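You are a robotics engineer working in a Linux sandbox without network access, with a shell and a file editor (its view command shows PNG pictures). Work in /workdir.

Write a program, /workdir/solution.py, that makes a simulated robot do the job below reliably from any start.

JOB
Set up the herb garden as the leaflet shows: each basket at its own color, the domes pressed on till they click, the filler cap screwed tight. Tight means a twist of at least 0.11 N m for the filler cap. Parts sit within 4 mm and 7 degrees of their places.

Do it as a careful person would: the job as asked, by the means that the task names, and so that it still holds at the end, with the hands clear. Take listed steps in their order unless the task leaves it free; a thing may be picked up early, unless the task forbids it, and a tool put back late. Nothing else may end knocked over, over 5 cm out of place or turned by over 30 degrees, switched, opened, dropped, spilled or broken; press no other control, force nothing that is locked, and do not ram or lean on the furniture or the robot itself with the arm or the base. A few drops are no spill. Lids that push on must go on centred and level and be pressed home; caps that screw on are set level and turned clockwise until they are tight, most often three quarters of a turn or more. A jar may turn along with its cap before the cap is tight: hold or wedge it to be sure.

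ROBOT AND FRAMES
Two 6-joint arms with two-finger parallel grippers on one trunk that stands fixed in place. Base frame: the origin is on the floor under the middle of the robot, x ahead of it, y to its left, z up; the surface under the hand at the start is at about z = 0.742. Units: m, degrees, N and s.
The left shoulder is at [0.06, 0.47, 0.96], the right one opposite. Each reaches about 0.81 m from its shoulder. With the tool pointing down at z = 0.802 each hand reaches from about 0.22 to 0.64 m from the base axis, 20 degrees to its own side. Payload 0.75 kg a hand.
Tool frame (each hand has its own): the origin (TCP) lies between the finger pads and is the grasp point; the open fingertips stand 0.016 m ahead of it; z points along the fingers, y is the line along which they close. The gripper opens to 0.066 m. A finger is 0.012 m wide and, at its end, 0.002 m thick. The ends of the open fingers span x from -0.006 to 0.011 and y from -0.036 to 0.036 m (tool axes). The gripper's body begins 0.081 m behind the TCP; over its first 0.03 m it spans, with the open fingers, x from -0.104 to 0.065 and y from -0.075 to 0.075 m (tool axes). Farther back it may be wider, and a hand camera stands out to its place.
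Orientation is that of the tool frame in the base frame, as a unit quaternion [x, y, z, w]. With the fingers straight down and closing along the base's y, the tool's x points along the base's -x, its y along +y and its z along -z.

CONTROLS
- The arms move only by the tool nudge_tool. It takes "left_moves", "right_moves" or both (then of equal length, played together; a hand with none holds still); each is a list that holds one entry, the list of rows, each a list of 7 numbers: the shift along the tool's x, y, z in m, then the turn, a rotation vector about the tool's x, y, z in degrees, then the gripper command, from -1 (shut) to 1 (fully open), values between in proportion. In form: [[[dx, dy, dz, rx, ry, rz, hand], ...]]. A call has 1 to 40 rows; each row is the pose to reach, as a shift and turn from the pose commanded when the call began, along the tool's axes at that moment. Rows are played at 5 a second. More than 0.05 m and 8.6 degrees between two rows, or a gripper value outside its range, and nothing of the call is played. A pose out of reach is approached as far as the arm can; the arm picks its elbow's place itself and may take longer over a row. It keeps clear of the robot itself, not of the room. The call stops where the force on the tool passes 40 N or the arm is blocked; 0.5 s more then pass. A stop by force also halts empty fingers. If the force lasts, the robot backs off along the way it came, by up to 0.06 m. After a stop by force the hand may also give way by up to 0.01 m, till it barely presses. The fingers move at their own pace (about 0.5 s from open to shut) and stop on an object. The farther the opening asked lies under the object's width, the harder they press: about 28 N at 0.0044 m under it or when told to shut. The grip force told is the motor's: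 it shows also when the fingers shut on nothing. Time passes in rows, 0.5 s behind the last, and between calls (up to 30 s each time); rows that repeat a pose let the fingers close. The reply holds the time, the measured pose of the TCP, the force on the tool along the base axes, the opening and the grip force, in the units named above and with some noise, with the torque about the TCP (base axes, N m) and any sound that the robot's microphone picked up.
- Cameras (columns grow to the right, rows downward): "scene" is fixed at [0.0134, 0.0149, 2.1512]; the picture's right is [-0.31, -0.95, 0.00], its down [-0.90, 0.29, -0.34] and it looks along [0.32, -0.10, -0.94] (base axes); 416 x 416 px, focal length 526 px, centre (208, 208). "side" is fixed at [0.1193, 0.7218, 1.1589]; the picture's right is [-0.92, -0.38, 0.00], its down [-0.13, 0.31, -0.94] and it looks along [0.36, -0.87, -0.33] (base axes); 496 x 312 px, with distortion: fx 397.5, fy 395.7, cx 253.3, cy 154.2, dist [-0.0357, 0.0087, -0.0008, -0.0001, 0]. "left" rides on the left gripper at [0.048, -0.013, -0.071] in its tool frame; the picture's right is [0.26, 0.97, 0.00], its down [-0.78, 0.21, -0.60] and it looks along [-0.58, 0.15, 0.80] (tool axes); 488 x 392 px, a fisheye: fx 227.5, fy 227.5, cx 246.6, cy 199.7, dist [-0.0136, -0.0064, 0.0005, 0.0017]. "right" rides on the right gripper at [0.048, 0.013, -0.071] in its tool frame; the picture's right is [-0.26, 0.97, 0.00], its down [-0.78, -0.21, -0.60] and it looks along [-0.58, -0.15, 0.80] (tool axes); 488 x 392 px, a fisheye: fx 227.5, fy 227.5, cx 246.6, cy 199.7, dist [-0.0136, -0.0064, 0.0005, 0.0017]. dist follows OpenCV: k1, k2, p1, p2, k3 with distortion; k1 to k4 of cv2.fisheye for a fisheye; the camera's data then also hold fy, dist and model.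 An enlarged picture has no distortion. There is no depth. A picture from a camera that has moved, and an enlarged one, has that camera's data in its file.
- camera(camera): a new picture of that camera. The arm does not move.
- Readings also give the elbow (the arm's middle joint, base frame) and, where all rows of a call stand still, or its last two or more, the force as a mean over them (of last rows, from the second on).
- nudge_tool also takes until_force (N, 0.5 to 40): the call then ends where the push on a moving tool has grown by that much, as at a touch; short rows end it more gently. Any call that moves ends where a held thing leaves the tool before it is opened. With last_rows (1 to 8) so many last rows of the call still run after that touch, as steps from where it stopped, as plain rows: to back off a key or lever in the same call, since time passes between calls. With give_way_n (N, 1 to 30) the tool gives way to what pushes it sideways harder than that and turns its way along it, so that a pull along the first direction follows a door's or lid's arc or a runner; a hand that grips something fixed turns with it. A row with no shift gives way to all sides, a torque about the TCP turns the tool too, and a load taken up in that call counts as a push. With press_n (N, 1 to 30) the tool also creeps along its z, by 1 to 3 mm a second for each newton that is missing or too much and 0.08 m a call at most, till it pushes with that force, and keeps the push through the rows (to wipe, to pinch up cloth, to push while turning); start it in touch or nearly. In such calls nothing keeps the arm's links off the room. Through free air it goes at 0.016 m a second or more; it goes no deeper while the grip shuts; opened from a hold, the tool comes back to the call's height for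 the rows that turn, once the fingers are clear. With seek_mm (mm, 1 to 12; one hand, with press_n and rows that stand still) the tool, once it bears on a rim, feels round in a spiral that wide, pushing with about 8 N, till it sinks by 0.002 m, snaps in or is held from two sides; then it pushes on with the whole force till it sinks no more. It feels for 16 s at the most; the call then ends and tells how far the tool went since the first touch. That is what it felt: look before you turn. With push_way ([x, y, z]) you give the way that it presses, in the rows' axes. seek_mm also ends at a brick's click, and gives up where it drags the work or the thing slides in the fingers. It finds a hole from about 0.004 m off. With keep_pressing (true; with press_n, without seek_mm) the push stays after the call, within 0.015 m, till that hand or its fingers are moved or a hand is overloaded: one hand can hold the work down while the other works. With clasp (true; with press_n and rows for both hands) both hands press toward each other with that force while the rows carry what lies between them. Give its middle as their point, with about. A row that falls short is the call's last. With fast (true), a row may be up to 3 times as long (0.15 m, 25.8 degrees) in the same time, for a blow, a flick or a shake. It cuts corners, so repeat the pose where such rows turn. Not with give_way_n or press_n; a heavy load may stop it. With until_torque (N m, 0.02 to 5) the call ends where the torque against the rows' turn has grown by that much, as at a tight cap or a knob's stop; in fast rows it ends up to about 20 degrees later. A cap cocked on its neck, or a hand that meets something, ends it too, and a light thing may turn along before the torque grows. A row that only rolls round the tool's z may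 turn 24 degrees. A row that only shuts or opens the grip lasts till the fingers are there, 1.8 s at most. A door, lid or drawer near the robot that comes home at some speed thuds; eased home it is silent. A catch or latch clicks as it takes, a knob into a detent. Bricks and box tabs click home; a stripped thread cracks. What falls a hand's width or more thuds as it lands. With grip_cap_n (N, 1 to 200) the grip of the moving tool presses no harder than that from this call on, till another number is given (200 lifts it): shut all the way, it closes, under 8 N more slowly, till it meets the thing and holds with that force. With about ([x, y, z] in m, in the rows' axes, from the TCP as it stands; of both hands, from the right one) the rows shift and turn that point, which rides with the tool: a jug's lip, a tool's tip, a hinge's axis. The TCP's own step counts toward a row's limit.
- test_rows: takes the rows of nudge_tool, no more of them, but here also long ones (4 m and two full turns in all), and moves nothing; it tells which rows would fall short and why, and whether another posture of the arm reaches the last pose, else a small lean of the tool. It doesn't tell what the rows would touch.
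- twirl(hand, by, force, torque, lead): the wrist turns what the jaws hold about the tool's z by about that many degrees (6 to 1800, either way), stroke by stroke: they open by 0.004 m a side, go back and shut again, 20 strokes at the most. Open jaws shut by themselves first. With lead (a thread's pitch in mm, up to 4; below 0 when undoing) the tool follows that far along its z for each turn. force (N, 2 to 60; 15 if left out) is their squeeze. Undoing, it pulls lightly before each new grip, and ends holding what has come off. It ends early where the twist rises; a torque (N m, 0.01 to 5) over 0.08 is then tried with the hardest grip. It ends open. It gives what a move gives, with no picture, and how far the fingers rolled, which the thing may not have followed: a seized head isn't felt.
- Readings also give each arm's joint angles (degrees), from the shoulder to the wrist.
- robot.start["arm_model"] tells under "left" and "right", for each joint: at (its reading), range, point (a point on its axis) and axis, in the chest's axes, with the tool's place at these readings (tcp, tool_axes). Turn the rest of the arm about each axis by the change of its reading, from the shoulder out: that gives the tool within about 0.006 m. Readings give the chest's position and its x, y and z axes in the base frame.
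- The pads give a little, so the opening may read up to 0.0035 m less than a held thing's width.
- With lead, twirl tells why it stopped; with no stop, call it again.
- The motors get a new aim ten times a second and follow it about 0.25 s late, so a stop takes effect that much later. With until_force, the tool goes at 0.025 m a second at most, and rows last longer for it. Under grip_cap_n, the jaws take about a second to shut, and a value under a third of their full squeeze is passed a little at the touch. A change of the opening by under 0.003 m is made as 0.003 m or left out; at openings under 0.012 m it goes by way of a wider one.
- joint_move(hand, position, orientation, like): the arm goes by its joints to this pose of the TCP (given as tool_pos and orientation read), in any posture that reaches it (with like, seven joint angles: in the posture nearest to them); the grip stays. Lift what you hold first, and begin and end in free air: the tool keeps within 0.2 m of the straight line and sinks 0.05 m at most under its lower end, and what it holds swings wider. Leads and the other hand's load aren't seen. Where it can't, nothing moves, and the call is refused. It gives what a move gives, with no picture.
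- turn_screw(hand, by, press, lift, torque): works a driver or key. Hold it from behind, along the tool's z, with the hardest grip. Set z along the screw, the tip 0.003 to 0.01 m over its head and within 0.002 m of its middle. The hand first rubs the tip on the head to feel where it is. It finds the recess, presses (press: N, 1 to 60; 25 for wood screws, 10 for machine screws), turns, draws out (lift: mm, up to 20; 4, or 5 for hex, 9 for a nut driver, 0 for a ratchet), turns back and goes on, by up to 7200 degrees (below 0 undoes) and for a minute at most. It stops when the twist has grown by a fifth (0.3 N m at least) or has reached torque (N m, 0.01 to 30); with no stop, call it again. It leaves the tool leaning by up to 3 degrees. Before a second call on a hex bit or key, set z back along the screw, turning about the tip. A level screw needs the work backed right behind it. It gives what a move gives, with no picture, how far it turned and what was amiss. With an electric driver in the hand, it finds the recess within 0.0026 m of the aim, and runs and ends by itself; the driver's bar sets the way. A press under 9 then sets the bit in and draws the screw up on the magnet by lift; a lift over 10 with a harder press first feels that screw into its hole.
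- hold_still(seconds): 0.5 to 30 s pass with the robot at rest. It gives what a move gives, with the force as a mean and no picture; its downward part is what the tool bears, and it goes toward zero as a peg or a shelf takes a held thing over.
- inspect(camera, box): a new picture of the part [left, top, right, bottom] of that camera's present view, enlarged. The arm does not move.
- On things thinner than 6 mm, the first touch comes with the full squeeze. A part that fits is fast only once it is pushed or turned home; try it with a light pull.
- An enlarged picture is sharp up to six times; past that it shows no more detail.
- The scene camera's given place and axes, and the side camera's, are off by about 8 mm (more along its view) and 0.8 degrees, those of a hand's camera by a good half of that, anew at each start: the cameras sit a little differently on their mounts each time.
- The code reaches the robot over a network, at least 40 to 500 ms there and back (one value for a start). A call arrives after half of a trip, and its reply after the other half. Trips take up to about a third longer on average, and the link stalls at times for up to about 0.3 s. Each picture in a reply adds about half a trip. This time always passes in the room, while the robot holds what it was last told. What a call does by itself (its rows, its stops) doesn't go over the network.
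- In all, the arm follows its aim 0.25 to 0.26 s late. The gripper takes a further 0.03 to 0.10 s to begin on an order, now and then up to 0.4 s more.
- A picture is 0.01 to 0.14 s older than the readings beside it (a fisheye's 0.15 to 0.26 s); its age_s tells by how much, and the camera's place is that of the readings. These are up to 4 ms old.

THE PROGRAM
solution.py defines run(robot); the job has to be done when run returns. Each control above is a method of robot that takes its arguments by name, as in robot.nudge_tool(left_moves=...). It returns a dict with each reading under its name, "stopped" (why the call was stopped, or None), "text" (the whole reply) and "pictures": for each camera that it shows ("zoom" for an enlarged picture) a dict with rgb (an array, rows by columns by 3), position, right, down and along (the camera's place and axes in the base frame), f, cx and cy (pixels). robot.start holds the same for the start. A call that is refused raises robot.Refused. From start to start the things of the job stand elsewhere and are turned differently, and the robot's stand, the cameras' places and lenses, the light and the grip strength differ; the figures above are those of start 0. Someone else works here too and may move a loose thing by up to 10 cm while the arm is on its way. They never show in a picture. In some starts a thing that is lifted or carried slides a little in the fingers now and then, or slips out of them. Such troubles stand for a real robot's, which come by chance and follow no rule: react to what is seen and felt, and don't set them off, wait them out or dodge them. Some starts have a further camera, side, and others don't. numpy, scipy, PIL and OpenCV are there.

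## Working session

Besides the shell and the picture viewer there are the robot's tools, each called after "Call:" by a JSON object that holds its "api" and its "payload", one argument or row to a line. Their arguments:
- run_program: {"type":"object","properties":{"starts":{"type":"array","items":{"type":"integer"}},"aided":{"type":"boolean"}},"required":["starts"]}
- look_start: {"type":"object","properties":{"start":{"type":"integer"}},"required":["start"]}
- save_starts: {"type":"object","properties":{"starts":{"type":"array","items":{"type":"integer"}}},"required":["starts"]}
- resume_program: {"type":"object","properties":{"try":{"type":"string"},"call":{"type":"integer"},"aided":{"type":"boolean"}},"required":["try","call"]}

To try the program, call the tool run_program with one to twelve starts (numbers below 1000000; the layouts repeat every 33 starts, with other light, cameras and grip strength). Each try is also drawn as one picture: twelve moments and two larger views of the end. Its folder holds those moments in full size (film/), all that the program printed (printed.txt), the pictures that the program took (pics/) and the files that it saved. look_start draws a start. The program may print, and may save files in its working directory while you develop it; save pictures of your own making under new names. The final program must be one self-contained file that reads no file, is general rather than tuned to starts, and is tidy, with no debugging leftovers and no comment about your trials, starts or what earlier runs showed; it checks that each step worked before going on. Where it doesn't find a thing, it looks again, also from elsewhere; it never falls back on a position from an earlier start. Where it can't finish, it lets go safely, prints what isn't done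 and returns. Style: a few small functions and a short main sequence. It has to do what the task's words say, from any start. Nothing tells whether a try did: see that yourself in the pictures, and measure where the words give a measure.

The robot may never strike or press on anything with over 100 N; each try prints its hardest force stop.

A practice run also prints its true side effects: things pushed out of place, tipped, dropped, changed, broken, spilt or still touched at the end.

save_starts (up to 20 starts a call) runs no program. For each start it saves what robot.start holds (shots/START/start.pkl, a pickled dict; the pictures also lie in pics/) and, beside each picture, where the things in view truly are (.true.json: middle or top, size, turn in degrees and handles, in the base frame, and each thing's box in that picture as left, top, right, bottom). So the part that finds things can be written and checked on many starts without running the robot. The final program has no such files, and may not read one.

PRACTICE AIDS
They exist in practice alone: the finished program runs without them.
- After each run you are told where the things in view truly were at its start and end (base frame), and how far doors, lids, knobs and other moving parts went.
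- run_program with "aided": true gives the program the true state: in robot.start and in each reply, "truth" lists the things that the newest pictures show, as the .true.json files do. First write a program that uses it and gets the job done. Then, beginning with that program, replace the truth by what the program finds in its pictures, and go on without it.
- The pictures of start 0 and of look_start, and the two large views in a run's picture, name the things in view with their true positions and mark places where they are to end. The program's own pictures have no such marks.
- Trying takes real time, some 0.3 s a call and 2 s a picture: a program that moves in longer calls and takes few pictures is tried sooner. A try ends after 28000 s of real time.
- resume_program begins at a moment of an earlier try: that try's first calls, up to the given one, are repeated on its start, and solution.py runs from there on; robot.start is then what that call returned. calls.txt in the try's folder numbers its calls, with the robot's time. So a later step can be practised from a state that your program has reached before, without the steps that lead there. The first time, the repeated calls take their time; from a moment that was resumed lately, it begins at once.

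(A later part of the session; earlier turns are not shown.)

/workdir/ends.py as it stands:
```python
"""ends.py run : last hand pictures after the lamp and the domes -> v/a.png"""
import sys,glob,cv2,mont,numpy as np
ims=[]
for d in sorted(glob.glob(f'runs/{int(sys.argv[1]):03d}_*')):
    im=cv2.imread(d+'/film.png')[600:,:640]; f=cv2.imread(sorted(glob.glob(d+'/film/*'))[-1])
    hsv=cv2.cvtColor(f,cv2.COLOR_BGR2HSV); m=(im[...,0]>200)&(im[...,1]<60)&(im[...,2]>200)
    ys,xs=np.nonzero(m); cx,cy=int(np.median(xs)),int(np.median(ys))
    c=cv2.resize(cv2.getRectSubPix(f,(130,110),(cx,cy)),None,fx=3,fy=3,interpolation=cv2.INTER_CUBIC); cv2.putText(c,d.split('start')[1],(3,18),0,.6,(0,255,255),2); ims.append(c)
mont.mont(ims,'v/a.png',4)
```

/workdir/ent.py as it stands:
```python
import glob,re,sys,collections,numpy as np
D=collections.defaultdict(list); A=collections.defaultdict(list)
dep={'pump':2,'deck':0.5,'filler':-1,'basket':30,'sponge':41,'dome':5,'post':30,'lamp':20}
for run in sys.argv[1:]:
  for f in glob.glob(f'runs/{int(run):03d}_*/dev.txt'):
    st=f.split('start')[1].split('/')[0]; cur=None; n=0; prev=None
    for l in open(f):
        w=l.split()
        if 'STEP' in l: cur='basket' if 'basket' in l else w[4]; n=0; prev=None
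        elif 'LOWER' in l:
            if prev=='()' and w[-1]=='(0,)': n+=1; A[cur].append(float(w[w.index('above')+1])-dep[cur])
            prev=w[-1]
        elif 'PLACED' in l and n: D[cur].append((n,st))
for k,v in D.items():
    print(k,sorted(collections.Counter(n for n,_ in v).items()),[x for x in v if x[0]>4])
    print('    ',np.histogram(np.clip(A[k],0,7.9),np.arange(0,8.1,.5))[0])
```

Call:
{"api": "run_program", "payload": {
  "starts": [153,154,155,156,157,158,159,160,161,162,163,164]
}}

```text
start 153: the program ran to its end; ended at 1409 s after 777 calls; force stops 0; side effects: none; picture: runs/058_start153/film.png
truly, at the start (base frame, m): herb garden tank middle [0.529, -0.058, 0.775], turned -89.0 degrees; garden pump middle [0.291, -0.459, 0.765], turned -173.0 degrees; herb garden deck middle [0.364, 0.251, 0.758], turned -85.0 degrees; green pod basket middle [0.297, -0.233, 0.767], turned -83.0 degrees; peat sponge middle [0.419, -0.033, 0.77], turned -36.0 degrees; yellow pod basket middle [0.351, 0.021, 0.767], turned -7.0 degrees; peat sponge middle [0.546, 0.187, 0.77], turned 165.0 degrees; blue pod basket middle [0.31, -0.333, 0.767], turned -34.0 degrees; peat sponge middle [0.646, -0.216, 0.77], turned 40.0 degrees; purple pod basket middle [0.328, -0.168, 0.767], turned -104.0 degrees; peat sponge middle [0.435, -0.356, 0.77], turned 175.0 degrees; orange pod basket middle [0.29, -0.08, 0.767], turned -100.0 degrees; peat sponge middle [0.644, -0.166, 0.77], turned -40.0 degrees; lamp post middle [0.377, -0.406, 0.75], turned -86.0 degrees; grow lamp middle [0.576, -0.388, 0.758], turned -88.0 degrees; filler cap middle [0.387, -0.235, 0.751], turned -138.0 degrees
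truly, at the end (base frame, m): herb garden tank middle [0.528, -0.059, 0.775], turned -90.0 degrees; garden pump middle [0.539, 0.01, 0.771], turned 91.0 degrees; herb garden deck middle [0.516, -0.058, 0.818], turned -90.0 degrees; green pod basket middle [0.503, 0.057, 0.802], turned 71.0 degrees; peat sponge middle [0.503, -0.001, 0.808], turned -58.0 degrees; yellow pod basket middle [0.503, -0.001, 0.802], turned -28.0 degrees; peat sponge middle [0.504, 0.056, 0.808], turned 155.0 degrees; blue pod basket middle [0.504, -0.058, 0.802], turned 171.0 degrees; peat sponge middle [0.503, -0.116, 0.808], turned 51.0 degrees; purple pod basket middle [0.503, -0.116, 0.802], turned -128.0 degrees; peat sponge middle [0.505, -0.172, 0.808], turned -165.0 degrees; orange pod basket middle [0.505, -0.172, 0.802], turned -127.0 degrees; peat sponge middle [0.505, -0.057, 0.808], turned -24.0 degrees; lamp post middle [0.581, -0.059, 0.852], turned 90.0 degrees; grow lamp middle [0.533, -0.059, 0.919], turned -90.0 degrees; filler cap middle [0.549, -0.158, 0.822], turned 162.0 degrees
dome: it is not where it was

start 154: the program ran to its end; ended at 1393 s after 781 calls; force stops 0; side effects: none; picture: runs/058_start154/film.png
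truly, at the start (base frame, m): herb garden tank middle [0.512, -0.156, 0.777], turned -84.0 degrees; garden pump middle [0.467, -0.362, 0.767], turned -52.0 degrees; herb garden deck middle [0.331, 0.095, 0.759], turned -84.0 degrees; green pod basket middle [0.334, -0.369, 0.769], turned 173.0 degrees; peat sponge middle [0.575, -0.352, 0.772], turned -88.0 degrees; yellow pod basket middle [0.31, -0.113, 0.769], turned -98.0 degrees; peat sponge middle [0.389, -0.471, 0.772], turned -83.0 degrees; blue pod basket middle [0.293, -0.458, 0.769], turned -43.0 degrees; peat sponge middle [0.621, 0.049, 0.772], turned 72.0 degrees; purple pod basket middle [0.306, -0.286, 0.769], turned -79.0 degrees; peat sponge middle [0.401, -0.178, 0.772], turned -164.0 degrees; orange pod basket middle [0.381, -0.102, 0.769], turned -116.0 degrees; peat sponge middle [0.396, -0.225, 0.772], turned 48.0 degrees; lamp post middle [0.382, -0.564, 0.752], turned -102.0 degrees; grow lamp middle [0.642, -0.479, 0.759], turned 174.0 degrees; filler cap middle [0.464, -0.428, 0.752], turned 16.0 degrees
truly, at the end (base frame, m): herb garden tank middle [0.51, -0.156, 0.777], turned -84.0 degrees; garden pump middle [0.514, -0.085, 0.773], turned -83.0 degrees; herb garden deck middle [0.499, -0.156, 0.819], turned -84.0 degrees; green pod basket middle [0.475, -0.045, 0.804], turned -13.0 degrees; peat sponge middle [0.492, -0.214, 0.81], turned -63.0 degrees; yellow pod basket middle [0.482, -0.101, 0.804], turned -120.0 degrees; peat sponge middle [0.5, -0.271, 0.81], turned -61.0 degrees; blue pod basket middle [0.488, -0.157, 0.804], turned -12.0 degrees; peat sponge middle [0.474, -0.045, 0.81], turned 86.0 degrees; purple pod basket middle [0.492, -0.215, 0.804], turned -98.0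 degrees; peat sponge middle [0.482, -0.101, 0.81], turned -172.0 degrees; orange pod basket middle [0.5, -0.27, 0.804], turned -122.0 degrees; peat sponge middle [0.488, -0.157, 0.81], turned 49.0 degrees; lamp post middle [0.563, -0.151, 0.854], turned 96.0 degrees; grow lamp middle [0.516, -0.155, 0.921], turned -84.0 degrees; filler cap middle [0.542, -0.252, 0.823], turned 37.0 degrees
dome: it is not between the fingers

start 155: the program ran to its end; ended at 1292 s after 725 calls; force stops 0; side effects: none; picture: runs/058_start155/film.png
truly, at the start (base frame, m): herb garden tank middle [0.447, -0.083, 0.777], turned -82.0 degrees; garden pump middle [0.351, -0.522, 0.767], turned 154.0 degrees; herb garden deck middle [0.251, 0.113, 0.759], turned -79.0 degrees; green pod basket middle [0.311, -0.303, 0.769], turned -65.0 degrees; peat sponge middle [0.565, 0.152, 0.772], turned -76.0 degrees; yellow pod basket middle [0.319, -0.091, 0.769], turned -149.0 degrees; peat sponge middle [0.469, 0.13, 0.772], turned 78.0 degrees; blue pod basket middle [0.288, -0.377, 0.769], turned -149.0 degrees; peat sponge middle [0.55, -0.014, 0.772], turned 112.0 degrees; purple pod basket middle [0.294, -0.23, 0.769], turned 63.0 degrees; peat sponge middle [0.377, -0.297, 0.772], turned -107.0 degrees; orange pod basket middle [0.233, -0.131, 0.769], turned -76.0 degrees; peat sponge middle [0.35, -0.378, 0.772], turned 114.0 degrees; lamp post middle [0.371, -0.462, 0.752], turned -82.0 degrees; grow lamp middle [0.603, -0.396, 0.759], turned -169.0 degrees; filler cap middle [0.41, -0.381, 0.752], turned 44.0 degrees
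truly, at the end (base frame, m): herb garden tank middle [0.45, -0.08, 0.777], turned -80.0 degrees; garden pump middle [0.45, -0.008, 0.773], turned -80.0 degrees; herb garden deck middle [0.439, -0.082, 0.819], turned -80.0 degrees; green pod basket middle [0.409, 0.028, 0.804], turned 36.0 degrees; peat sponge middle [0.409, 0.029, 0.81], turned -100.0 degrees; yellow pod basket middle [0.418, -0.029, 0.804], turned -156.0 degrees; peat sponge middle [0.418, -0.028, 0.81], turned 101.0 degrees; blue pod basket middle [0.427, -0.086, 0.804], turned -128.0 degrees; peat sponge middle [0.427, -0.086, 0.81], turned 59.0 degrees; purple pod basket middle [0.438, -0.141, 0.804], turned 60.0 degrees; peat sponge middle [0.438, -0.141, 0.81], turned -94.0 degrees; orange pod basket middle [0.447, -0.196, 0.804], turned -37.0 degrees; peat sponge middle [0.446, -0.196, 0.81], turned 138.0 degrees; lamp post middle [0.503, -0.07, 0.854], turned 100.0 degrees; grow lamp middle [0.456, -0.078, 0.921], turned -80.0 degrees; filler cap middle [0.489, -0.175, 0.823], turned 69.0 degrees
filler cap: stopped in row 9 (right hand): the held thing left the tool; the commanded pose is now the measured one

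start 156: the program ran to its end; ended at 1195 s after 702 calls; force stops 0; side effects: none; picture: runs/058_start156/film.png
truly, at the start (base frame, m): herb garden tank middle [0.448, -0.107, 0.777], turned -91.0 degrees; garden pump middle [0.413, -0.552, 0.767], turned 104.0 degrees; herb garden deck middle [0.313, 0.241, 0.759], turned 92.0 degrees; green pod basket middle [0.24, -0.307, 0.769], turned -88.0 degrees; peat sponge middle [0.563, -0.036, 0.772], turned -177.0 degrees; yellow pod basket middle [0.324, 0.011, 0.769], turned 52.0 degrees; peat sponge middle [0.334, -0.19, 0.772], turned 105.0 degrees; blue pod basket middle [0.234, -0.381, 0.769], turned 154.0 degrees; peat sponge middle [0.582, -0.094, 0.772], turned 151.0 degrees; purple pod basket middle [0.335, -0.296, 0.769], turned -87.0 degrees; peat sponge middle [0.561, -0.209, 0.772], turned -74.0 degrees; orange pod basket middle [0.29, -0.112, 0.769], turned -128.0 degrees; peat sponge middle [0.295, -0.395, 0.772], turned 59.0 degrees; lamp post middle [0.291, -0.529, 0.752], turned -113.0 degrees; grow lamp middle [0.573, -0.455, 0.76], turned 121.0 degrees; filler cap middle [0.411, -0.482, 0.752], turned 5.0 degrees
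truly, at the end (base frame, m): herb garden tank middle [0.448, -0.107, 0.777], turned -91.0 degrees; garden pump middle [0.461, -0.037, 0.773], turned -91.0 degrees; herb garden deck middle [0.435, -0.107, 0.819], turned -91.0 degrees; green pod basket middle [0.425, 0.008, 0.804], turned 87.0 degrees; peat sponge middle [0.426, 0.007, 0.81], turned -122.0 degrees; yellow pod basket middle [0.424, -0.05, 0.804], turned 47.0 degrees; peat sponge middle [0.424, -0.107, 0.81], turned 148.0 degrees; blue pod basket middle [0.424, -0.107, 0.804], turned -163.0 degrees; peat sponge middle [0.424, -0.05, 0.81], turned 154.0 degrees; purple pod basket middle [0.422, -0.162, 0.804], turned -69.0 degrees; peat sponge middle [0.422, -0.163, 0.81], turned -48.0 degrees; orange pod basket middle [0.42, -0.22, 0.804], turned -142.0 degrees; peat sponge middle [0.42, -0.221, 0.81], turned 75.0 degrees; lamp post middle [0.501, -0.107, 0.854], turned 89.0 degrees; grow lamp middle [0.453, -0.106, 0.921], turned -91.0 degrees; filler cap middle [0.466, -0.207, 0.824], turned 33.0 degrees
lamp: stopped in row 6 (right hand): the held thing left the tool; the commanded pose is now the measured one

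start 157: the program ran to its end; ended at 1335 s after 776 calls; force stops 0; side effects: none; picture: runs/058_start157/film.png
truly, at the start (base frame, m): herb garden tank middle [0.491, -0.022, 0.764], turned -111.0 degrees; garden pump middle [0.41, -0.229, 0.754], turned 126.0 degrees; herb garden deck middle [0.291, 0.264, 0.746], turned 93.0 degrees; green pod basket middle [0.345, -0.294, 0.756], turned -82.0 degrees; peat sponge middle [0.271, -0.266, 0.759], turned 44.0 degrees; yellow pod basket middle [0.243, 0.014, 0.756], turned -86.0 degrees; peat sponge middle [0.322, -0.028, 0.759], turned -89.0 degrees; blue pod basket middle [0.259, -0.346, 0.756], turned -6.0 degrees; peat sponge middle [0.32, -0.11, 0.759], turned -95.0 degrees; purple pod basket middle [0.258, -0.154, 0.756], turned 144.0 degrees; peat sponge middle [0.297, 0.037, 0.759], turned 11.0 degrees; orange pod basket middle [0.244, -0.085, 0.756], turned -91.0 degrees; peat sponge middle [0.248, 0.075, 0.759], turned 32.0 degrees; lamp post middle [0.36, -0.438, 0.739], turned -68.0 degrees; grow lamp middle [0.535, -0.372, 0.746], turned -93.0 degrees; filler cap middle [0.424, -0.326, 0.739], turned -80.0 degrees
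truly, at the end (base frame, m): herb garden tank middle [0.489, -0.02, 0.764], turned -110.0 degrees; garden pump middle [0.523, 0.042, 0.76], turned 70.0 degrees; herb garden deck middle [0.478, -0.016, 0.806], turned -110.0 degrees; green pod basket middle [0.507, 0.095, 0.791], turned -148.0 degrees; peat sponge middle [0.428, -0.12, 0.797], turned 45.0 degrees; yellow pod basket middle [0.487, 0.041, 0.791], turned 40.0 degrees; peat sponge middle [0.465, -0.013, 0.797], turned -98.0 degrees; blue pod basket middle [0.466, -0.012, 0.791], turned -85.0 degrees; peat sponge middle [0.447, -0.064, 0.797], turned -100.0 degrees; purple pod basket middle [0.447, -0.064, 0.791], turned -163.0 degrees; peat sponge middle [0.487, 0.04, 0.797], turned 92.0 degrees; orange pod basket middle [0.428, -0.119, 0.791], turned -61.0 degrees; peat sponge middle [0.507, 0.095, 0.797], turned 81.0 degrees; lamp post middle [0.539, -0.039, 0.841], turned -110.0 degrees; grow lamp middle [0.494, -0.023, 0.908], turned -110.0 degrees; filler cap middle [0.475, -0.121, 0.81], turned -57.0 degrees
pump: stopped in row 7 (left hand): the held thing left the tool; the commanded pose is now the measured one
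dome: it is not where it was

start 158: the program ran to its end; ended at 1334 s after 700 calls; force stops 1, the hardest at 40 N; side effects: none; picture: runs/058_start158/film.png
truly, at the start (base frame, m): herb garden tank middle [0.45, -0.072, 0.765], turned -80.0 degrees; garden pump middle [0.495, -0.262, 0.755], turned 20.0 degrees; herb garden deck middle [0.24, 0.14, 0.747], turned -78.0 degrees; green pod basket middle [0.279, -0.288, 0.757], turned -77.0 degrees; peat sponge middle [0.549, 0.131, 0.76], turned -68.0 degrees; yellow pod basket middle [0.287, -0.066, 0.757], turned -61.0 degrees; peat sponge middle [0.469, 0.139, 0.76], turned -47.0 degrees; blue pod basket middle [0.387, -0.384, 0.757], turned 99.0 degrees; peat sponge middle [0.561, 0.015, 0.76], turned -159.0 degrees; purple pod basket middle [0.363, -0.201, 0.757], turned -85.0 degrees; peat sponge middle [0.309, -0.422, 0.76], turned -99.0 degrees; orange pod basket middle [0.272, -0.226, 0.757], turned -76.0 degrees; peat sponge middle [0.401, -0.286, 0.76], turned -49.0 degrees; lamp post middle [0.387, -0.501, 0.74], turned -92.0 degrees; grow lamp middle [0.671, -0.414, 0.747], turned -148.0 degrees; filler cap middle [0.475, -0.375, 0.74], turned -83.0 degrees
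truly, at the end (base frame, m): herb garden tank middle [0.448, -0.073, 0.765], turned -80.0 degrees; garden pump middle [0.446, -0.003, 0.761], turned -80.0 degrees; herb garden deck middle [0.437, -0.074, 0.807], turned -80.0 degrees; green pod basket middle [0.405, 0.037, 0.792], turned -160.0 degrees; peat sponge middle [0.416, -0.018, 0.798], turned -85.0 degrees; yellow pod basket middle [0.415, -0.019, 0.792], turned -62.0 degrees; peat sponge middle [0.405, 0.036, 0.798], turned -53.0 degrees; blue pod basket middle [0.424, -0.075, 0.792], turned 118.0 degrees; peat sponge middle [0.423, -0.076, 0.798], turned 180.0 degrees; purple pod basket middle [0.435, -0.131, 0.792], turned -58.0 degrees; peat sponge middle [0.446, -0.189, 0.798], turned -69.0 degrees; orange pod basket middle [0.446, -0.188, 0.792], turned -79.0 degrees; peat sponge middle [0.435, -0.132, 0.798], turned -19.0 degrees; lamp post middle [0.5, -0.063, 0.842], turned 100.0 degrees; grow lamp middle [0.453, -0.072, 0.909], turned -80.0 degrees; filler cap middle [0.487, -0.166, 0.811], turned -58.0 degrees
filler cap: stopped in row 9 (right hand): the force on the tool passed its limit at 40 N (the readings are from after the stop); the commanded pose is now the measured one
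dome: it is not where it was

start 159: the program ran to its end; ended at 1326 s after 711 calls; force stops 0; side effects: none; picture: runs/058_start159/film.png
truly, at the start (base frame, m): herb garden tank middle [0.47, -0.074, 0.778], turned -79.0 degrees; garden pump middle [0.585, -0.079, 0.768], turned 176.0 degrees; herb garden deck middle [0.24, 0.162, 0.761], turned -85.0 degrees; green pod basket middle [0.292, -0.306, 0.77], turned -166.0 degrees; peat sponge middle [0.448, 0.146, 0.773], turned 2.0 degrees; yellow pod basket middle [0.324, -0.058, 0.77], turned 42.0 degrees; peat sponge middle [0.389, -0.165, 0.773], turned -86.0 degrees; blue pod basket middle [0.359, -0.412, 0.77], turned 99.0 degrees; peat sponge middle [0.463, -0.264, 0.773], turned -4.0 degrees; purple pod basket middle [0.348, -0.222, 0.77], turned -74.0 degrees; peat sponge middle [0.407, -0.277, 0.773], turned -66.0 degrees; orange pod basket middle [0.279, -0.198, 0.77], turned -60.0 degrees; peat sponge middle [0.599, -0.188, 0.773], turned 49.0 degrees; lamp post middle [0.464, -0.497, 0.753], turned -69.0 degrees; grow lamp middle [0.612, -0.385, 0.761], turned -81.0 degrees; filler cap middle [0.483, -0.382, 0.754], turned 148.0 degrees
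truly, at the end (base frame, m): herb garden tank middle [0.468, -0.074, 0.778], turned -79.0 degrees; garden pump middle [0.465, -0.004, 0.774], turned 101.0 degrees; herb garden deck middle [0.457, -0.077, 0.821], turned -79.0 degrees; green pod basket middle [0.423, 0.033, 0.805], turned 142.0 degrees; peat sponge middle [0.424, 0.033, 0.811], turned -6.0 degrees; yellow pod basket middle [0.434, -0.024, 0.805], turned 49.0 degrees; peat sponge middle [0.434, -0.024, 0.811], turned -59.0 degrees; blue pod basket middle [0.444, -0.08, 0.805], turned 67.0 degrees; peat sponge middle [0.458, -0.135, 0.811], turned -66.0 degrees; purple pod basket middle [0.458, -0.134, 0.805], turned -79.0 degrees; peat sponge middle [0.467, -0.19, 0.811], turned -69.0 degrees; orange pod basket middle [0.467, -0.19, 0.805], turned -64.0 degrees; peat sponge middle [0.444, -0.081, 0.811], turned 73.0 degrees; lamp post middle [0.52, -0.063, 0.856], turned -79.0 degrees; grow lamp middle [0.473, -0.072, 0.923], turned -79.0 degrees; filler cap middle [0.509, -0.168, 0.825], turned 176.0 degrees
dome: it is not where it was

start 160: the program ran to its end; ended at 1341 s after 691 calls; force stops 0; side effects: none; picture: runs/058_start160/film.png
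truly, at the start (base frame, m): herb garden tank middle [0.507, -0.07, 0.77], turned 115.0 degrees; garden pump middle [0.375, -0.339, 0.76], turned 154.0 degrees; herb garden deck middle [0.245, 0.152, 0.752], turned -80.0 degrees; green pod basket middle [0.301, -0.303, 0.762], turned -86.0 degrees; peat sponge middle [0.479, -0.27, 0.765], turned -80.0 degrees; yellow pod basket middle [0.313, -0.046, 0.762], turned -103.0 degrees; peat sponge middle [0.328, -0.133, 0.765], turned 22.0 degrees; blue pod basket middle [0.291, -0.378, 0.762], turned -78.0 degrees; peat sponge middle [0.342, -0.2, 0.765], turned -65.0 degrees; purple pod basket middle [0.275, -0.23, 0.762], turned 42.0 degrees; peat sponge middle [0.372, -0.122, 0.765], turned 155.0 degrees; orange pod basket middle [0.274, -0.14, 0.762], turned -86.0 degrees; peat sponge middle [0.437, -0.31, 0.765], turned 85.0 degrees; lamp post middle [0.444, -0.489, 0.745], turned -63.0 degrees; grow lamp middle [0.631, -0.373, 0.752], turned 121.0 degrees; filler cap middle [0.48, -0.394, 0.745], turned -70.0 degrees
truly, at the end (base frame, m): herb garden tank middle [0.507, -0.07, 0.77], turned 115.0 degrees; garden pump middle [0.528, -0.139, 0.766], turned 115.0 degrees; herb garden deck middle [0.519, -0.065, 0.812], turned 115.0 degrees; green pod basket middle [0.578, -0.164, 0.797], turned 73.0 degrees; peat sponge middle [0.554, -0.112, 0.803], turned -141.0 degrees; yellow pod basket middle [0.554, -0.112, 0.797], turned -174.0 degrees; peat sponge middle [0.505, -0.007, 0.803], turned -177.0 degrees; blue pod basket middle [0.529, -0.06, 0.797], turned -168.0 degrees; peat sponge middle [0.529, -0.061, 0.803], turned -128.0 degrees; purple pod basket middle [0.505, -0.008, 0.797], turned -155.0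 degrees; peat sponge middle [0.48, 0.043, 0.803], turned 34.0 degrees; orange pod basket middle [0.48, 0.044, 0.797], turned -81.0 degrees; peat sponge middle [0.578, -0.164, 0.803], turned -100.0 degrees; lamp post middle [0.459, -0.093, 0.847], turned 115.0 degrees; grow lamp middle [0.502, -0.072, 0.914], turned 115.0 degrees; filler cap middle [0.447, 0.011, 0.816], turned -89.0 degrees

start 161: the program ran to its end; ended at 1172 s after 693 calls; force stops 0; side effects: none; picture: runs/058_start161/film.png
truly, at the start (base frame, m): herb garden tank middle [0.475, 0.028, 0.767], turned -90.0 degrees; garden pump middle [0.389, -0.3, 0.757], turned 14.0 degrees; herb garden deck middle [0.317, 0.291, 0.75], turned -95.0 degrees; green pod basket middle [0.324, -0.172, 0.759], turned -173.0 degrees; peat sponge middle [0.482, 0.399, 0.762], turned 106.0 degrees; yellow pod basket middle [0.35, -0.02, 0.759], turned -91.0 degrees; peat sponge middle [0.509, 0.244, 0.762], turned -141.0 degrees; blue pod basket middle [0.264, -0.326, 0.759], turned -178.0 degrees; peat sponge middle [0.298, -0.082, 0.762], turned -38.0 degrees; purple pod basket middle [0.245, -0.136, 0.759], turned -92.0 degrees; peat sponge middle [0.602, -0.042, 0.762], turned -8.0 degrees; orange pod basket middle [0.317, 0.068, 0.759], turned -81.0 degrees; peat sponge middle [0.331, -0.301, 0.762], turned 133.0 degrees; lamp post middle [0.3, -0.381, 0.742], turned -97.0 degrees; grow lamp middle [0.519, -0.291, 0.75], turned -87.0 degrees; filler cap middle [0.32, -0.231, 0.743], turned -176.0 degrees
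truly, at the end (base frame, m): herb garden tank middle [0.448, -0.023, 0.767], turned -89.0 degrees; garden pump middle [0.459, 0.046, 0.763], turned -89.0 degrees; herb garden deck middle [0.437, -0.023, 0.81], turned -89.0 degrees; green pod basket middle [0.423, 0.092, 0.794], turned -52.0 degrees; peat sponge middle [0.422, 0.092, 0.8], turned 64.0 degrees; yellow pod basket middle [0.423, 0.035, 0.794], turned -136.0 degrees; peat sponge middle [0.423, 0.036, 0.8], turned -167.0 degrees; blue pod basket middle [0.426, -0.024, 0.794], turned 91.0 degrees; peat sponge middle [0.426, -0.08, 0.8], turned -40.0 degrees; purple pod basket middle [0.427, -0.079, 0.794], turned -79.0 degrees; peat sponge middle [0.426, -0.023, 0.8], turned 37.0 degrees; orange pod basket middle [0.428, -0.136, 0.794], turned -93.0 degrees; peat sponge middle [0.428, -0.137, 0.8], turned 136.0 degrees; lamp post middle [0.501, -0.022, 0.844], turned -89.0 degrees; grow lamp middle [0.454, -0.022, 0.911], turned -89.0 degrees; filler cap middle [0.471, -0.122, 0.814], turned 153.0 degrees
pump: it is not between the fingers

start 162: the program ran to its end; ended at 1551 s after 800 calls; force stops 0; side effects: none; picture: runs/058_start162/film.png
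truly, at the start (base frame, m): herb garden tank middle [0.49, -0.038, 0.782], turned -71.0 degrees; garden pump middle [0.403, -0.246, 0.772], turned 13.0 degrees; herb garden deck middle [0.239, 0.239, 0.764], turned -82.0 degrees; green pod basket middle [0.278, -0.258, 0.774], turned -90.0 degrees; peat sponge middle [0.367, -0.138, 0.777], turned -52.0 degrees; yellow pod basket middle [0.269, -0.01, 0.774], turned 99.0 degrees; peat sponge middle [0.328, -0.024, 0.777], turned -102.0 degrees; blue pod basket middle [0.329, -0.341, 0.774], turned 110.0 degrees; peat sponge middle [0.244, -0.21, 0.777], turned -176.0 degrees; purple pod basket middle [0.302, -0.155, 0.774], turned -59.0 degrees; peat sponge middle [0.292, -0.473, 0.777], turned -170.0 degrees; orange pod basket middle [0.279, -0.081, 0.774], turned -84.0 degrees; peat sponge middle [0.346, -0.25, 0.777], turned 57.0 degrees; lamp post middle [0.38, -0.418, 0.757], turned -81.0 degrees; grow lamp middle [0.549, -0.333, 0.764], turned -94.0 degrees; filler cap middle [0.433, -0.333, 0.757], turned -81.0 degrees
truly, at the end (base frame, m): herb garden tank middle [0.489, -0.039, 0.782], turned -72.0 degrees; garden pump middle [0.478, 0.03, 0.778], turned -71.0 degrees; herb garden deck middle [0.478, -0.044, 0.824], turned -72.0 degrees; green pod basket middle [0.432, 0.061, 0.809], turned 111.0 degrees; peat sponge middle [0.45, 0.006, 0.815], turned 10.0 degrees; yellow pod basket middle [0.45, 0.006, 0.809], turned 130.0 degrees; peat sponge middle [0.431, 0.061, 0.815], turned -86.0 degrees; blue pod basket middle [0.468, -0.048, 0.809], turned 64.0 degrees; peat sponge middle [0.467, -0.049, 0.815], turned -131.0 degrees; purple pod basket middle [0.484, -0.102, 0.809], turned -85.0 degrees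; peat sponge middle [0.504, -0.155, 0.815], turned -125.0 degrees; orange pod basket middle [0.504, -0.156, 0.809], turned -112.0 degrees; peat sponge middle [0.484, -0.101, 0.815], turned 29.0 degrees; lamp post middle [0.54, -0.023, 0.859], turned 108.0 degrees; grow lamp middle [0.495, -0.038, 0.926], turned -72.0 degrees; filler cap middle [0.541, -0.129, 0.828], turned -123.0 degrees
post: stopped in row 6 (right hand): the held thing left the tool; the commanded pose is now the measured one

start 163: the program ran to its end; ended at 1510 s after 905 calls; force stops 0; side effects: none; picture: runs/058_start163/film.png
truly, at the start (base frame, m): herb garden tank middle [0.443, -0.136, 0.764], turned -93.0 degrees; garden pump middle [0.425, -0.338, 0.754], turned -123.0 degrees; herb garden deck middle [0.3, 0.129, 0.747], turned -93.0 degrees; green pod basket middle [0.239, -0.293, 0.756], turned 178.0 degrees; peat sponge middle [0.313, -0.228, 0.759], turned 69.0 degrees; yellow pod basket middle [0.243, -0.137, 0.756], turned -88.0 degrees; peat sponge middle [0.587, -0.24, 0.759], turned 58.0 degrees; blue pod basket middle [0.216, -0.367, 0.756], turned -82.0 degrees; peat sponge middle [0.603, -0.138, 0.759], turned -74.0 degrees; purple pod basket middle [0.237, -0.21, 0.756], turned -91.0 degrees; peat sponge middle [0.298, -0.566, 0.759], turned 152.0 degrees; orange pod basket middle [0.311, -0.146, 0.756], turned -39.0 degrees; peat sponge middle [0.359, -0.33, 0.759], turned -7.0 degrees; lamp post middle [0.264, -0.486, 0.739], turned -87.0 degrees; grow lamp middle [0.524, -0.467, 0.747], turned -93.0 degrees; filler cap middle [0.352, -0.379, 0.74], turned 162.0 degrees
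truly, at the end (base frame, m): herb garden tank middle [0.442, -0.139, 0.764], turned -96.0 degrees; herb garden deck middle [0.431, -0.136, 0.807], turned -96.0 degrees; green pod basket middle [0.431, -0.023, 0.791], turned -22.0 degrees; peat sponge middle [0.425, -0.078, 0.797], turned 87.0 degrees; yellow pod basket middle [0.426, -0.078, 0.791], turned -107.0 degrees; peat sponge middle [0.421, -0.136, 0.797], turned 68.0 degrees; blue pod basket middle [0.42, -0.135, 0.791], turned -52.0 degrees; peat sponge middle [0.431, -0.022, 0.797], turned -63.0 degrees; purple pod basket middle [0.414, -0.191, 0.791], turned -70.0 degrees; peat sponge middle [0.407, -0.249, 0.797], turned -172.0 degrees; orange pod basket middle [0.407, -0.248, 0.791], turned -61.0 degrees; peat sponge middle [0.414, -0.192, 0.797], turned 1.0 degrees; lamp post middle [0.495, -0.144, 0.841], turned 84.0 degrees; grow lamp middle [0.447, -0.139, 0.908], turned -96.0 degrees; filler cap middle [0.453, -0.239, 0.811], turned 125.0 degrees; pod dome middle [0.431, -0.023, 0.821], turned -22.0 degrees
yellow basket: it is not between the fingers
post: it does not go in

start 164: the program ran to its end; ended at 1306 s after 706 calls; force stops 0; side effects: none; picture: runs/058_start164/film.png
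truly, at the start (base frame, m): herb garden tank middle [0.524, 0.025, 0.776], turned -81.0 degrees; garden pump middle [0.555, -0.172, 0.766], turned 81.0 degrees; herb garden deck middle [0.305, 0.292, 0.759], turned -78.0 degrees; green pod basket middle [0.364, -0.168, 0.768], turned -88.0 degrees; peat sponge middle [0.586, 0.38, 0.771], turned -12.0 degrees; yellow pod basket middle [0.309, 0.057, 0.768], turned 90.0 degrees; peat sponge middle [0.416, -0.062, 0.771], turned -34.0 degrees; blue pod basket middle [0.47, -0.213, 0.768], turned -175.0 degrees; peat sponge middle [0.666, 0.207, 0.771], turned 101.0 degrees; purple pod basket middle [0.413, 0.027, 0.768], turned -88.0 degrees; peat sponge middle [0.347, -0.098, 0.771], turned 151.0 degrees; orange pod basket middle [0.328, -0.03, 0.768], turned -103.0 degrees; peat sponge middle [0.386, -0.277, 0.771], turned 123.0 degrees; lamp post middle [0.537, -0.376, 0.751], turned -85.0 degrees; grow lamp middle [0.726, -0.245, 0.759], turned -102.0 degrees; filler cap middle [0.482, -0.325, 0.752], turned -4.0 degrees
truly, at the end (base frame, m): herb garden tank middle [0.522, 0.023, 0.776], turned -82.0 degrees; garden pump middle [0.523, 0.094, 0.772], turned 98.0 degrees; herb garden deck middle [0.509, 0.021, 0.819], turned -82.0 degrees; green pod basket middle [0.482, 0.133, 0.803], turned -8.0 degrees; peat sponge middle [0.482, 0.133, 0.809], turned -21.0 degrees; yellow pod basket middle [0.489, 0.077, 0.803], turned 117.0 degrees; peat sponge middle [0.497, 0.02, 0.809], turned -13.0 degrees; blue pod basket middle [0.497, 0.02, 0.803], turned 146.0 degrees; peat sponge middle [0.489, 0.077, 0.809], turned 126.0 degrees; purple pod basket middle [0.505, -0.039, 0.803], turned -65.0 degrees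; peat sponge middle [0.504, -0.038, 0.809], turned 95.0 degrees; orange pod basket middle [0.514, -0.093, 0.803], turned -131.0 degrees; peat sponge middle [0.514, -0.093, 0.809], turned 76.0 degrees; lamp post middle [0.575, 0.03, 0.853], turned 98.0 degrees; grow lamp middle [0.527, 0.024, 0.92], turned -82.0 degrees; filler cap middle [0.556, -0.074, 0.823], turned -176.0 degrees
```

```bash
cd /workdir; grep -c "heard: snap" runs/058_*/dev.txt | sed 's/.*start//' | tr '\n' ' '; echo; python3 ent.py 58; python3 ends.py 58; grep -E "tank" runs/058_start161/dev.txt | tr -s ' ' | head -24 | cut -c1-110;  grep -E "PLACED pump|PLACED deck" runs/058_start16[13]/dev.txt | tr -s ' '
```

```text
153/dev.txt:5 154/dev.txt:5 155/dev.txt:5 156/dev.txt:5 157/dev.txt:5 158/dev.txt:5 159/dev.txt:5 160/dev.txt:5 161/dev.txt:5 162/dev.txt:5 163/dev.txt:5 164/dev.txt:5 
pump [(1, 12)] []
     [9 1 0 1 1 0 0 0 0 0 0 0 0 0 0 0]
deck [(1, 10), (2, 2)] []
     [4 3 0 2 2 1 0 1 0 1 0 0 0 0 0 0]
filler [(1, 8), (2, 2), (3, 2)] []
     [4 5 2 2 0 1 0 2 1 1 0 0 0 0 0 0]
basket [(1, 60)] []
     [43  6  6  3  1  1  0  0  0  0  0  0  0  0  0  0]
sponge [(1, 60)] []
     [44 11  3  1  1  0  0  0  0  0  0  0  0  0  0  0]
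dome [(1, 56), (2, 3), (3, 1)] []
     [34 11  8  6  1  0  0  0  0  0  0  1  2  1  0  1]
post [(1, 10), (2, 1), (15, 1)] [(15, '163')]
     [9 0 0 0 2 1 0 0 0 7 3 4 1 0 0 0]
lamp [(1, 10), (2, 1), (3, 1)] []
     [7 3 1 0 1 0 0 0 0 0 0 0 2 1 0 0]
 15 14 p9 fit scene tank 0.83 209 m 1.95 [-2.1 1. 6.1 0.2 0. 0.5]
 17 26 p10 fit left tank 0.82 1410 m 2.23 [-1.2 5.1 -5. 1.5 -0.1 -0.4]
 17 26 p10 fit left tank 0.90 172 m 1.79 [-0.3 -0.9 1.4 -0. -0.2 -0.2]
 21 36 p12 fit left tank 0.92 64 m 1.52 [ 0. -0.7 -0.5 -0.2 -0. 0. ]
 23 41 p13 fit left tank 0.89 168 m 1.87 [-0.7 1.7 0.8 0.4 0.2 0. ]
 25 46 p14 fit left tank 0.78 173 m 1.73 [-0.4 -1.1 0.1 -0. -0. -0.1]
 28 57 p15 fit right tank 0.91 1190 m 2.44 [ 4.2 8.9 0.9 1.1 -0.5 -1.9]
 28 57 p15 fit right tank 0.92 174 m 1.93 [-0. -0.1 0.5 -0.2 0.1 0.1]
 32 67 p17 fit right tank 0.79 30 m 1.05 [ 0.4 -2.1 -1.5 -0.1 -0.1 0. ]
 34 71 p18 fit right tank 0.93 164 m 1.91 [-1.8 0.1 1. 0. 0.4 0. ]
 36 75 p19 fit right tank 0.81 175 m 1.80 [-0.6 -1. -0.4 -0.2 -0. 0.1]
 47 115 p23 fit right tank 0.21 22 m -0.65 [ 0. 0.1 0.1 0. 0. -0. ]
 49 119 p24 fit right tank 0.37 81 m 0.14 [-0.3 0.5 0.8 0.2 0. 0. ]
 53 124 p25 fit right tank 0.39 88 m 0.10 [ 0.2 -0.3 -0. 0.1 0. -0.1]
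 70 156 p32 fit scene tank 0.11 209 m -0.40 [ 0.1 0.1 0. -0. 0. 0. ]
 70 156 p32 fit scene tank 0.88 209 m 1.85 [ 51.3 -27.6 0.6 0.1 0.1 0.4]
 87 174 p44 fit left tank 0.89 77 m 1.61 [-1.9 1.2 -0.2 -0. 0.1 -0.1]
 89 180 p45 fit left tank 0.89 138 m 1.75 [ 0.1 -2. -1.9 -0.3 0.1 0. ]
 91 182 p46 fit left tank 0.82 123 m 1.59 [2.3 0.9 1.6 0.3 0.2 0.1]
 93 184 p47 fit left tank 0.80 124 m 1.77 [-0.4 0. 0.5 0. 0.1 0. ]
 98 191 p48 fit left tank 0.72 114 m 1.61 [-0.3 -0.2 0.1 -0. 0. -0. ]
 101 195 p49 fit left tank 0.86 147 m 1.81 [-0.3 0.3 0.2 -0. 0. -0.1]
 113 217 p54 fit left tank 1.00 33 m 1.11 [-0.1 -0.8 -0.1 0. -0.1 -0. ]
 116 223 p56 fit left tank 1.00 33 m 1.12 [-0. -0.1 -0. 0. -0.1 0. ]
runs/058_start161/dev.txt: 101 195 p49 PLACED pump [ 0.2 0.4 -0.2 0.1 -0.1 -0.1]
runs/058_start161/dev.txt: 135 246 p66 PLACED deck [ 0.2 0.3 -0.2 -0. -0. 0.4]
runs/058_start161/dev.txt: 207 392 p81 PLACED deck [-0.1 0.3 -0.3 -0. 0.1 0.1]
runs/058_start163/dev.txt: 56 123 p25 PLACED pump [ 0.5 0.2 0.1 0.1 -0. -0.4]
runs/058_start163/dev.txt: 88 168 p41 PLACED deck [ 0.1 -0.2 -0.1 -0.1 -0.2 0.1]
runs/058_start163/dev.txt: 171 340 p62 PLACED deck [ 0.3 0.8 0.1 -0.1 0. -0.8]
```

View /workdir/v/a.png

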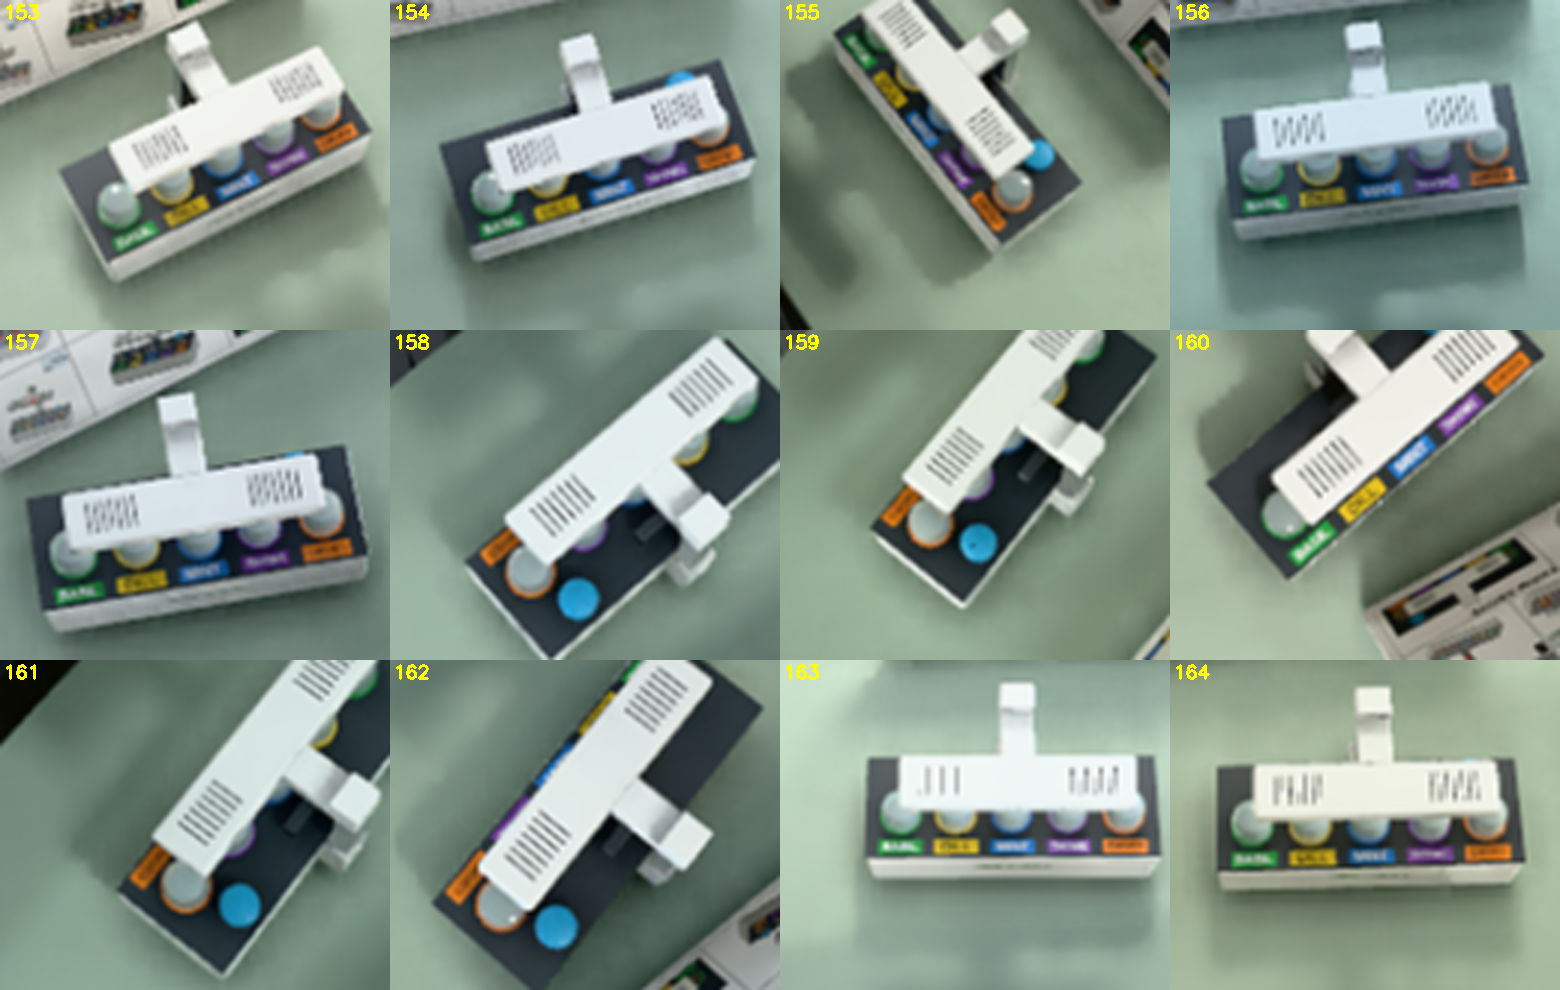

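```bash
cd /workdir && awk '$1>=38 && $1<=66' runs/058_start161/dev.txt | tr -s ' ' | cut -c1-120 | grep -vE "fit right pump"; echo; awk '/STEP post/{f=1} f' runs/058_start163/dev.txt | grep -E "LOWER 30|travel|TROUBLE|PLAN" | tr -s ' ' | cut -c1-110 | head -30
```

```text
 38 106 p19 travel right [ 0.39 -0.3 0.82] miss [-1.72 -4.39 0.19] q [ 27. 18. 115. -1. 47. 15.]
 40 108 p20 line right miss [ 4.04 -0.05 0.65] [-0.01 -0.14 -0.17] F [-4.4, -3.1, 1.9] w 39.9 ()
 41 110 p20 line right miss [ 0.52 1.61 -0.99] [-0.11 0.05 0.09] F [0.7, 0.5, 3.3] w 39.9 0
 43 111 p21 line right miss [-0.87 -0.14 -0.31] [-0.26 0.11 -0. ] F [3.7, 2.3, -4.4] w 39.9 0
 45 113 p22 grip (0, 28) w 29.0 30.0
 47 115 p23 fit right tank 0.21 22 m -0.65 [ 0. 0.1 0.1 0. 0. -0. ]
 48 119 p23 travel right [0.29 0. 0.8 ] miss [-2.77 1.09 -0.42] q [65. 45. 69. -1. 66. 43.]
 49 119 p24 fit right tank 0.37 81 m 0.14 [-0.3 0.5 0.8 0.2 0. 0. ]
 50 121 p24 line right miss [-0.34 0.27 2.21] [ 0.17 -0.03 0.06] F [0.1, 1.3, 1.9] w 29.0 0
 51 122 p24 grip (0.039,) w 38.9 0.0
 53 124 p25 fit right tank 0.39 88 m 0.10 [ 0.2 -0.3 -0. 0.1 0. -0.1]
 53 124 p25 PLAN pump [0.29 0. ] left tilt 10 width 0.04 stop None
 54 132 p25 travel right [ 0.21 -0.58 1.08] miss [ 1.28 -0.74 3.33] q [-35. -33. 116. -2. 97. 2.]
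 55 138 p25 travel left [ 0.29 -0. 0.82] miss [0.68 1.98 0.91] q [-64. 37. 82. -0. 51. 2.]
 56 138 p26 fit left pump 0.84 77 m 1.32 [ 0. -0.5 -0.2 -0.1 -0.3 -1.1]
 57 140 p26 line left miss [ 0.25 2.09 -1.73] [0.2 0.17 0.08] F [-0.3, 0.5, 1.9] w 50.2 ()
 58 142 p26 line left miss [ 1.6 -1.26 0.66] [0.04 0.11 0.04] F [-2.9, 6.5, 2.2] w 50.2 0
 59 142 p27 fit left pump 0.88 73 m 1.35 [-0.1 0.3 0.8 0.1 -0. -0.4]
 60 143 p27 line left miss [ 0.12 -2.59 2.82] [-0.4 -0.12 -0.2 ] F [4.4, -8.6, -3.7] w 50.2 0
 61 143 p28 fit left pump 0.86 73 m 1.30 [ 0.2 -0. 0.3 0.1 -0.1 -0.2]
 62 145 p28 line left miss [-0.95 1.5 -3.51] [ 0.46 0.26 -0.13] F [-1.0, 1.6, 2.3] w 50.2 0
 63 145 p29 fit left pump 0.81 73 m 1.29 [ 0.2 0. 0.2 0.1 -0. -0.1]
 64 147 p29 line left miss [ 0.55 -2.82 4.06] [-0.72 -0.21 -0.3 ] F [2.0, -3.9, -4.3] w 50.2 0
 65 147 p30 fit left pump 0.90 73 m 1.29 [ 0.1 -0.1 0.1 -0. -0. -0.1]
 65 147 p30 TROUBLE it is not between the fingers

 610 1086 p232 PLAN post [ 0.26 -0.49] right tilt -10 width 0.022 stop [ 0.29 -0. ]
 611 1095 p232 travel right [ 0.25 -0.49 0.8 ] miss [0.55 0.6 0. ] q [ -3. 3. 147. -3. 39. -1.]
 620 1111 p235 travel right [ 0.29 -0.01 0.78] miss [-1.77 0.97 2.02] q [ 66. 51. 64. -6. 73. -41.]
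 625 1116 p237 PLAN post [0.29 0. ] right tilt 20 width 0.022 stop None
 626 1120 p237 travel right [ 0.3 -0.02 0.8 ] miss [ 1.06 0.22 -0.03] q [ 56. 37. 89. 22. 45. -68.]
 636 1137 p241 travel right [ 0.48 -0.14 0.92] miss [ 0.52 -1.66 1.93] q [ 57. 31. 100. -91. 60. -48.]
 638 1143 p242 travel left [0.55 0.16 0.91] miss [-1.22 0.77 1.1 ] q [-15. 46. 66. -63. 75. 112.]
 650 1155 p249 LOWER 30 beside 2.9 above 35.8 [-0.9 2.2 35.8 0.3 -0.4 0.1] (0,)
 660 1169 p253 LOWER 30 beside 4.8 above 35.4 [ 1.3 4.2 35.4 0.2 -0. 0.1] (0,)
 673 1186 p259 LOWER 30 beside 0.6 above 34.9 [ 0.5 2.3 34.8 -1.3 0.3 -0.1] (0,)
 689 1204 p267 LOWER 30 beside 0.5 above 34.5 [-1.3 -0.4 34.4 0.5 -0.9 0.6] (0,)
 696 1212 p271 LOWER 30 beside 1.4 above 35.3 [-1.3 1.1 35.2 -0.2 -0.4 0.5] (0,)
 712 1231 p279 LOWER 30 beside 0.6 above 34.5 [-0.9 1.1 34.4 -0.7 -0.5 0.6] (0,)
 722 1244 p283 LOWER 30 beside 1.7 above 35.7 [ 0.3 2.7 35.7 -0.5 0.3 -0.2] (0,)
 738 1263 p291 LOWER 30 beside 0.9 above 34.8 [ 0.3 2. 34.8 -1. 0.1 -0.2] (0,)
 754 1282 p299 LOWER 30 beside 1.0 above 34.7 [-1. 0. 34.6 0.3 -0.6 0.4] (0,)
 761 1290 p303 LOWER 30 beside 0.6 above 35.2 [-1.6 0.9 35.1 -0.2 -0.6 0.2] (0,)
 771 1302 p307 LOWER 30 beside 1.7 above 34.6 [-0.8 0.5 34.6 0. -0.3 0. ] (0,)
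 784 1318 p313 LOWER 30 beside 1.4 above 35.5 [-0.7 2.2 35.5 -1.1 0.3 -0.2] (0,)
 797 1331 p321 LOWER 30 beside 2.2 above 35.5 [-2.3 -0. 35.5 0.5 0.1 -0.1] (0,)
 807 1344 p325 LOWER 30 beside 1.9 above 36.0 [-0.9 0.4 35.9 -0. -0.3 0. ] (0,)
 808 1347 p325 TROUBLE it does not go in
 813 1361 p325 travel right [ 0.31 -0.08 0.78] miss [ 0.68 1.1 -0.27] q [ 61. 36. 92. -9. 52. 137.]
 819 1373 p327 travel left [0.21 0.58 1.08] miss [ 1.44 -0.31 -1.13] q [ 34. -33. 116. 1. 97. 5.]
 820 1380 p327 travel right [ 0.21 -0.58 1.08] miss [ 0.56 -1.09 -0.59] q [-36. -33. 117. -1. 96. 1.]
 831 1380 p338 PLAN post [ 0.32 -0.1 ] right tilt 30 width 0.022 stop None
 832 1391 p338 travel right [ 0.31 -0.08 0.8 ] miss [-0.31 1.46 0.95] q [ 67. 49. 69. -21. 84. 144.]
 840 1407 p341 travel right [ 0.49 -0.14 0.93] miss [-0.51 -1.32 -0.27] q [ 54. 26. 101. -80. 49. -63.]
 842 1414 p342 travel left [0.55 0.16 0.91] miss [0.31 2.05 0.74] q [-15. 46. 66. -62. 75. 113.]
 860 1433 p353 LOWER 30 beside 0.9 above 29.1 [-0.2 -1.2 29.1 1.4 0. 0.1] (0,)
```

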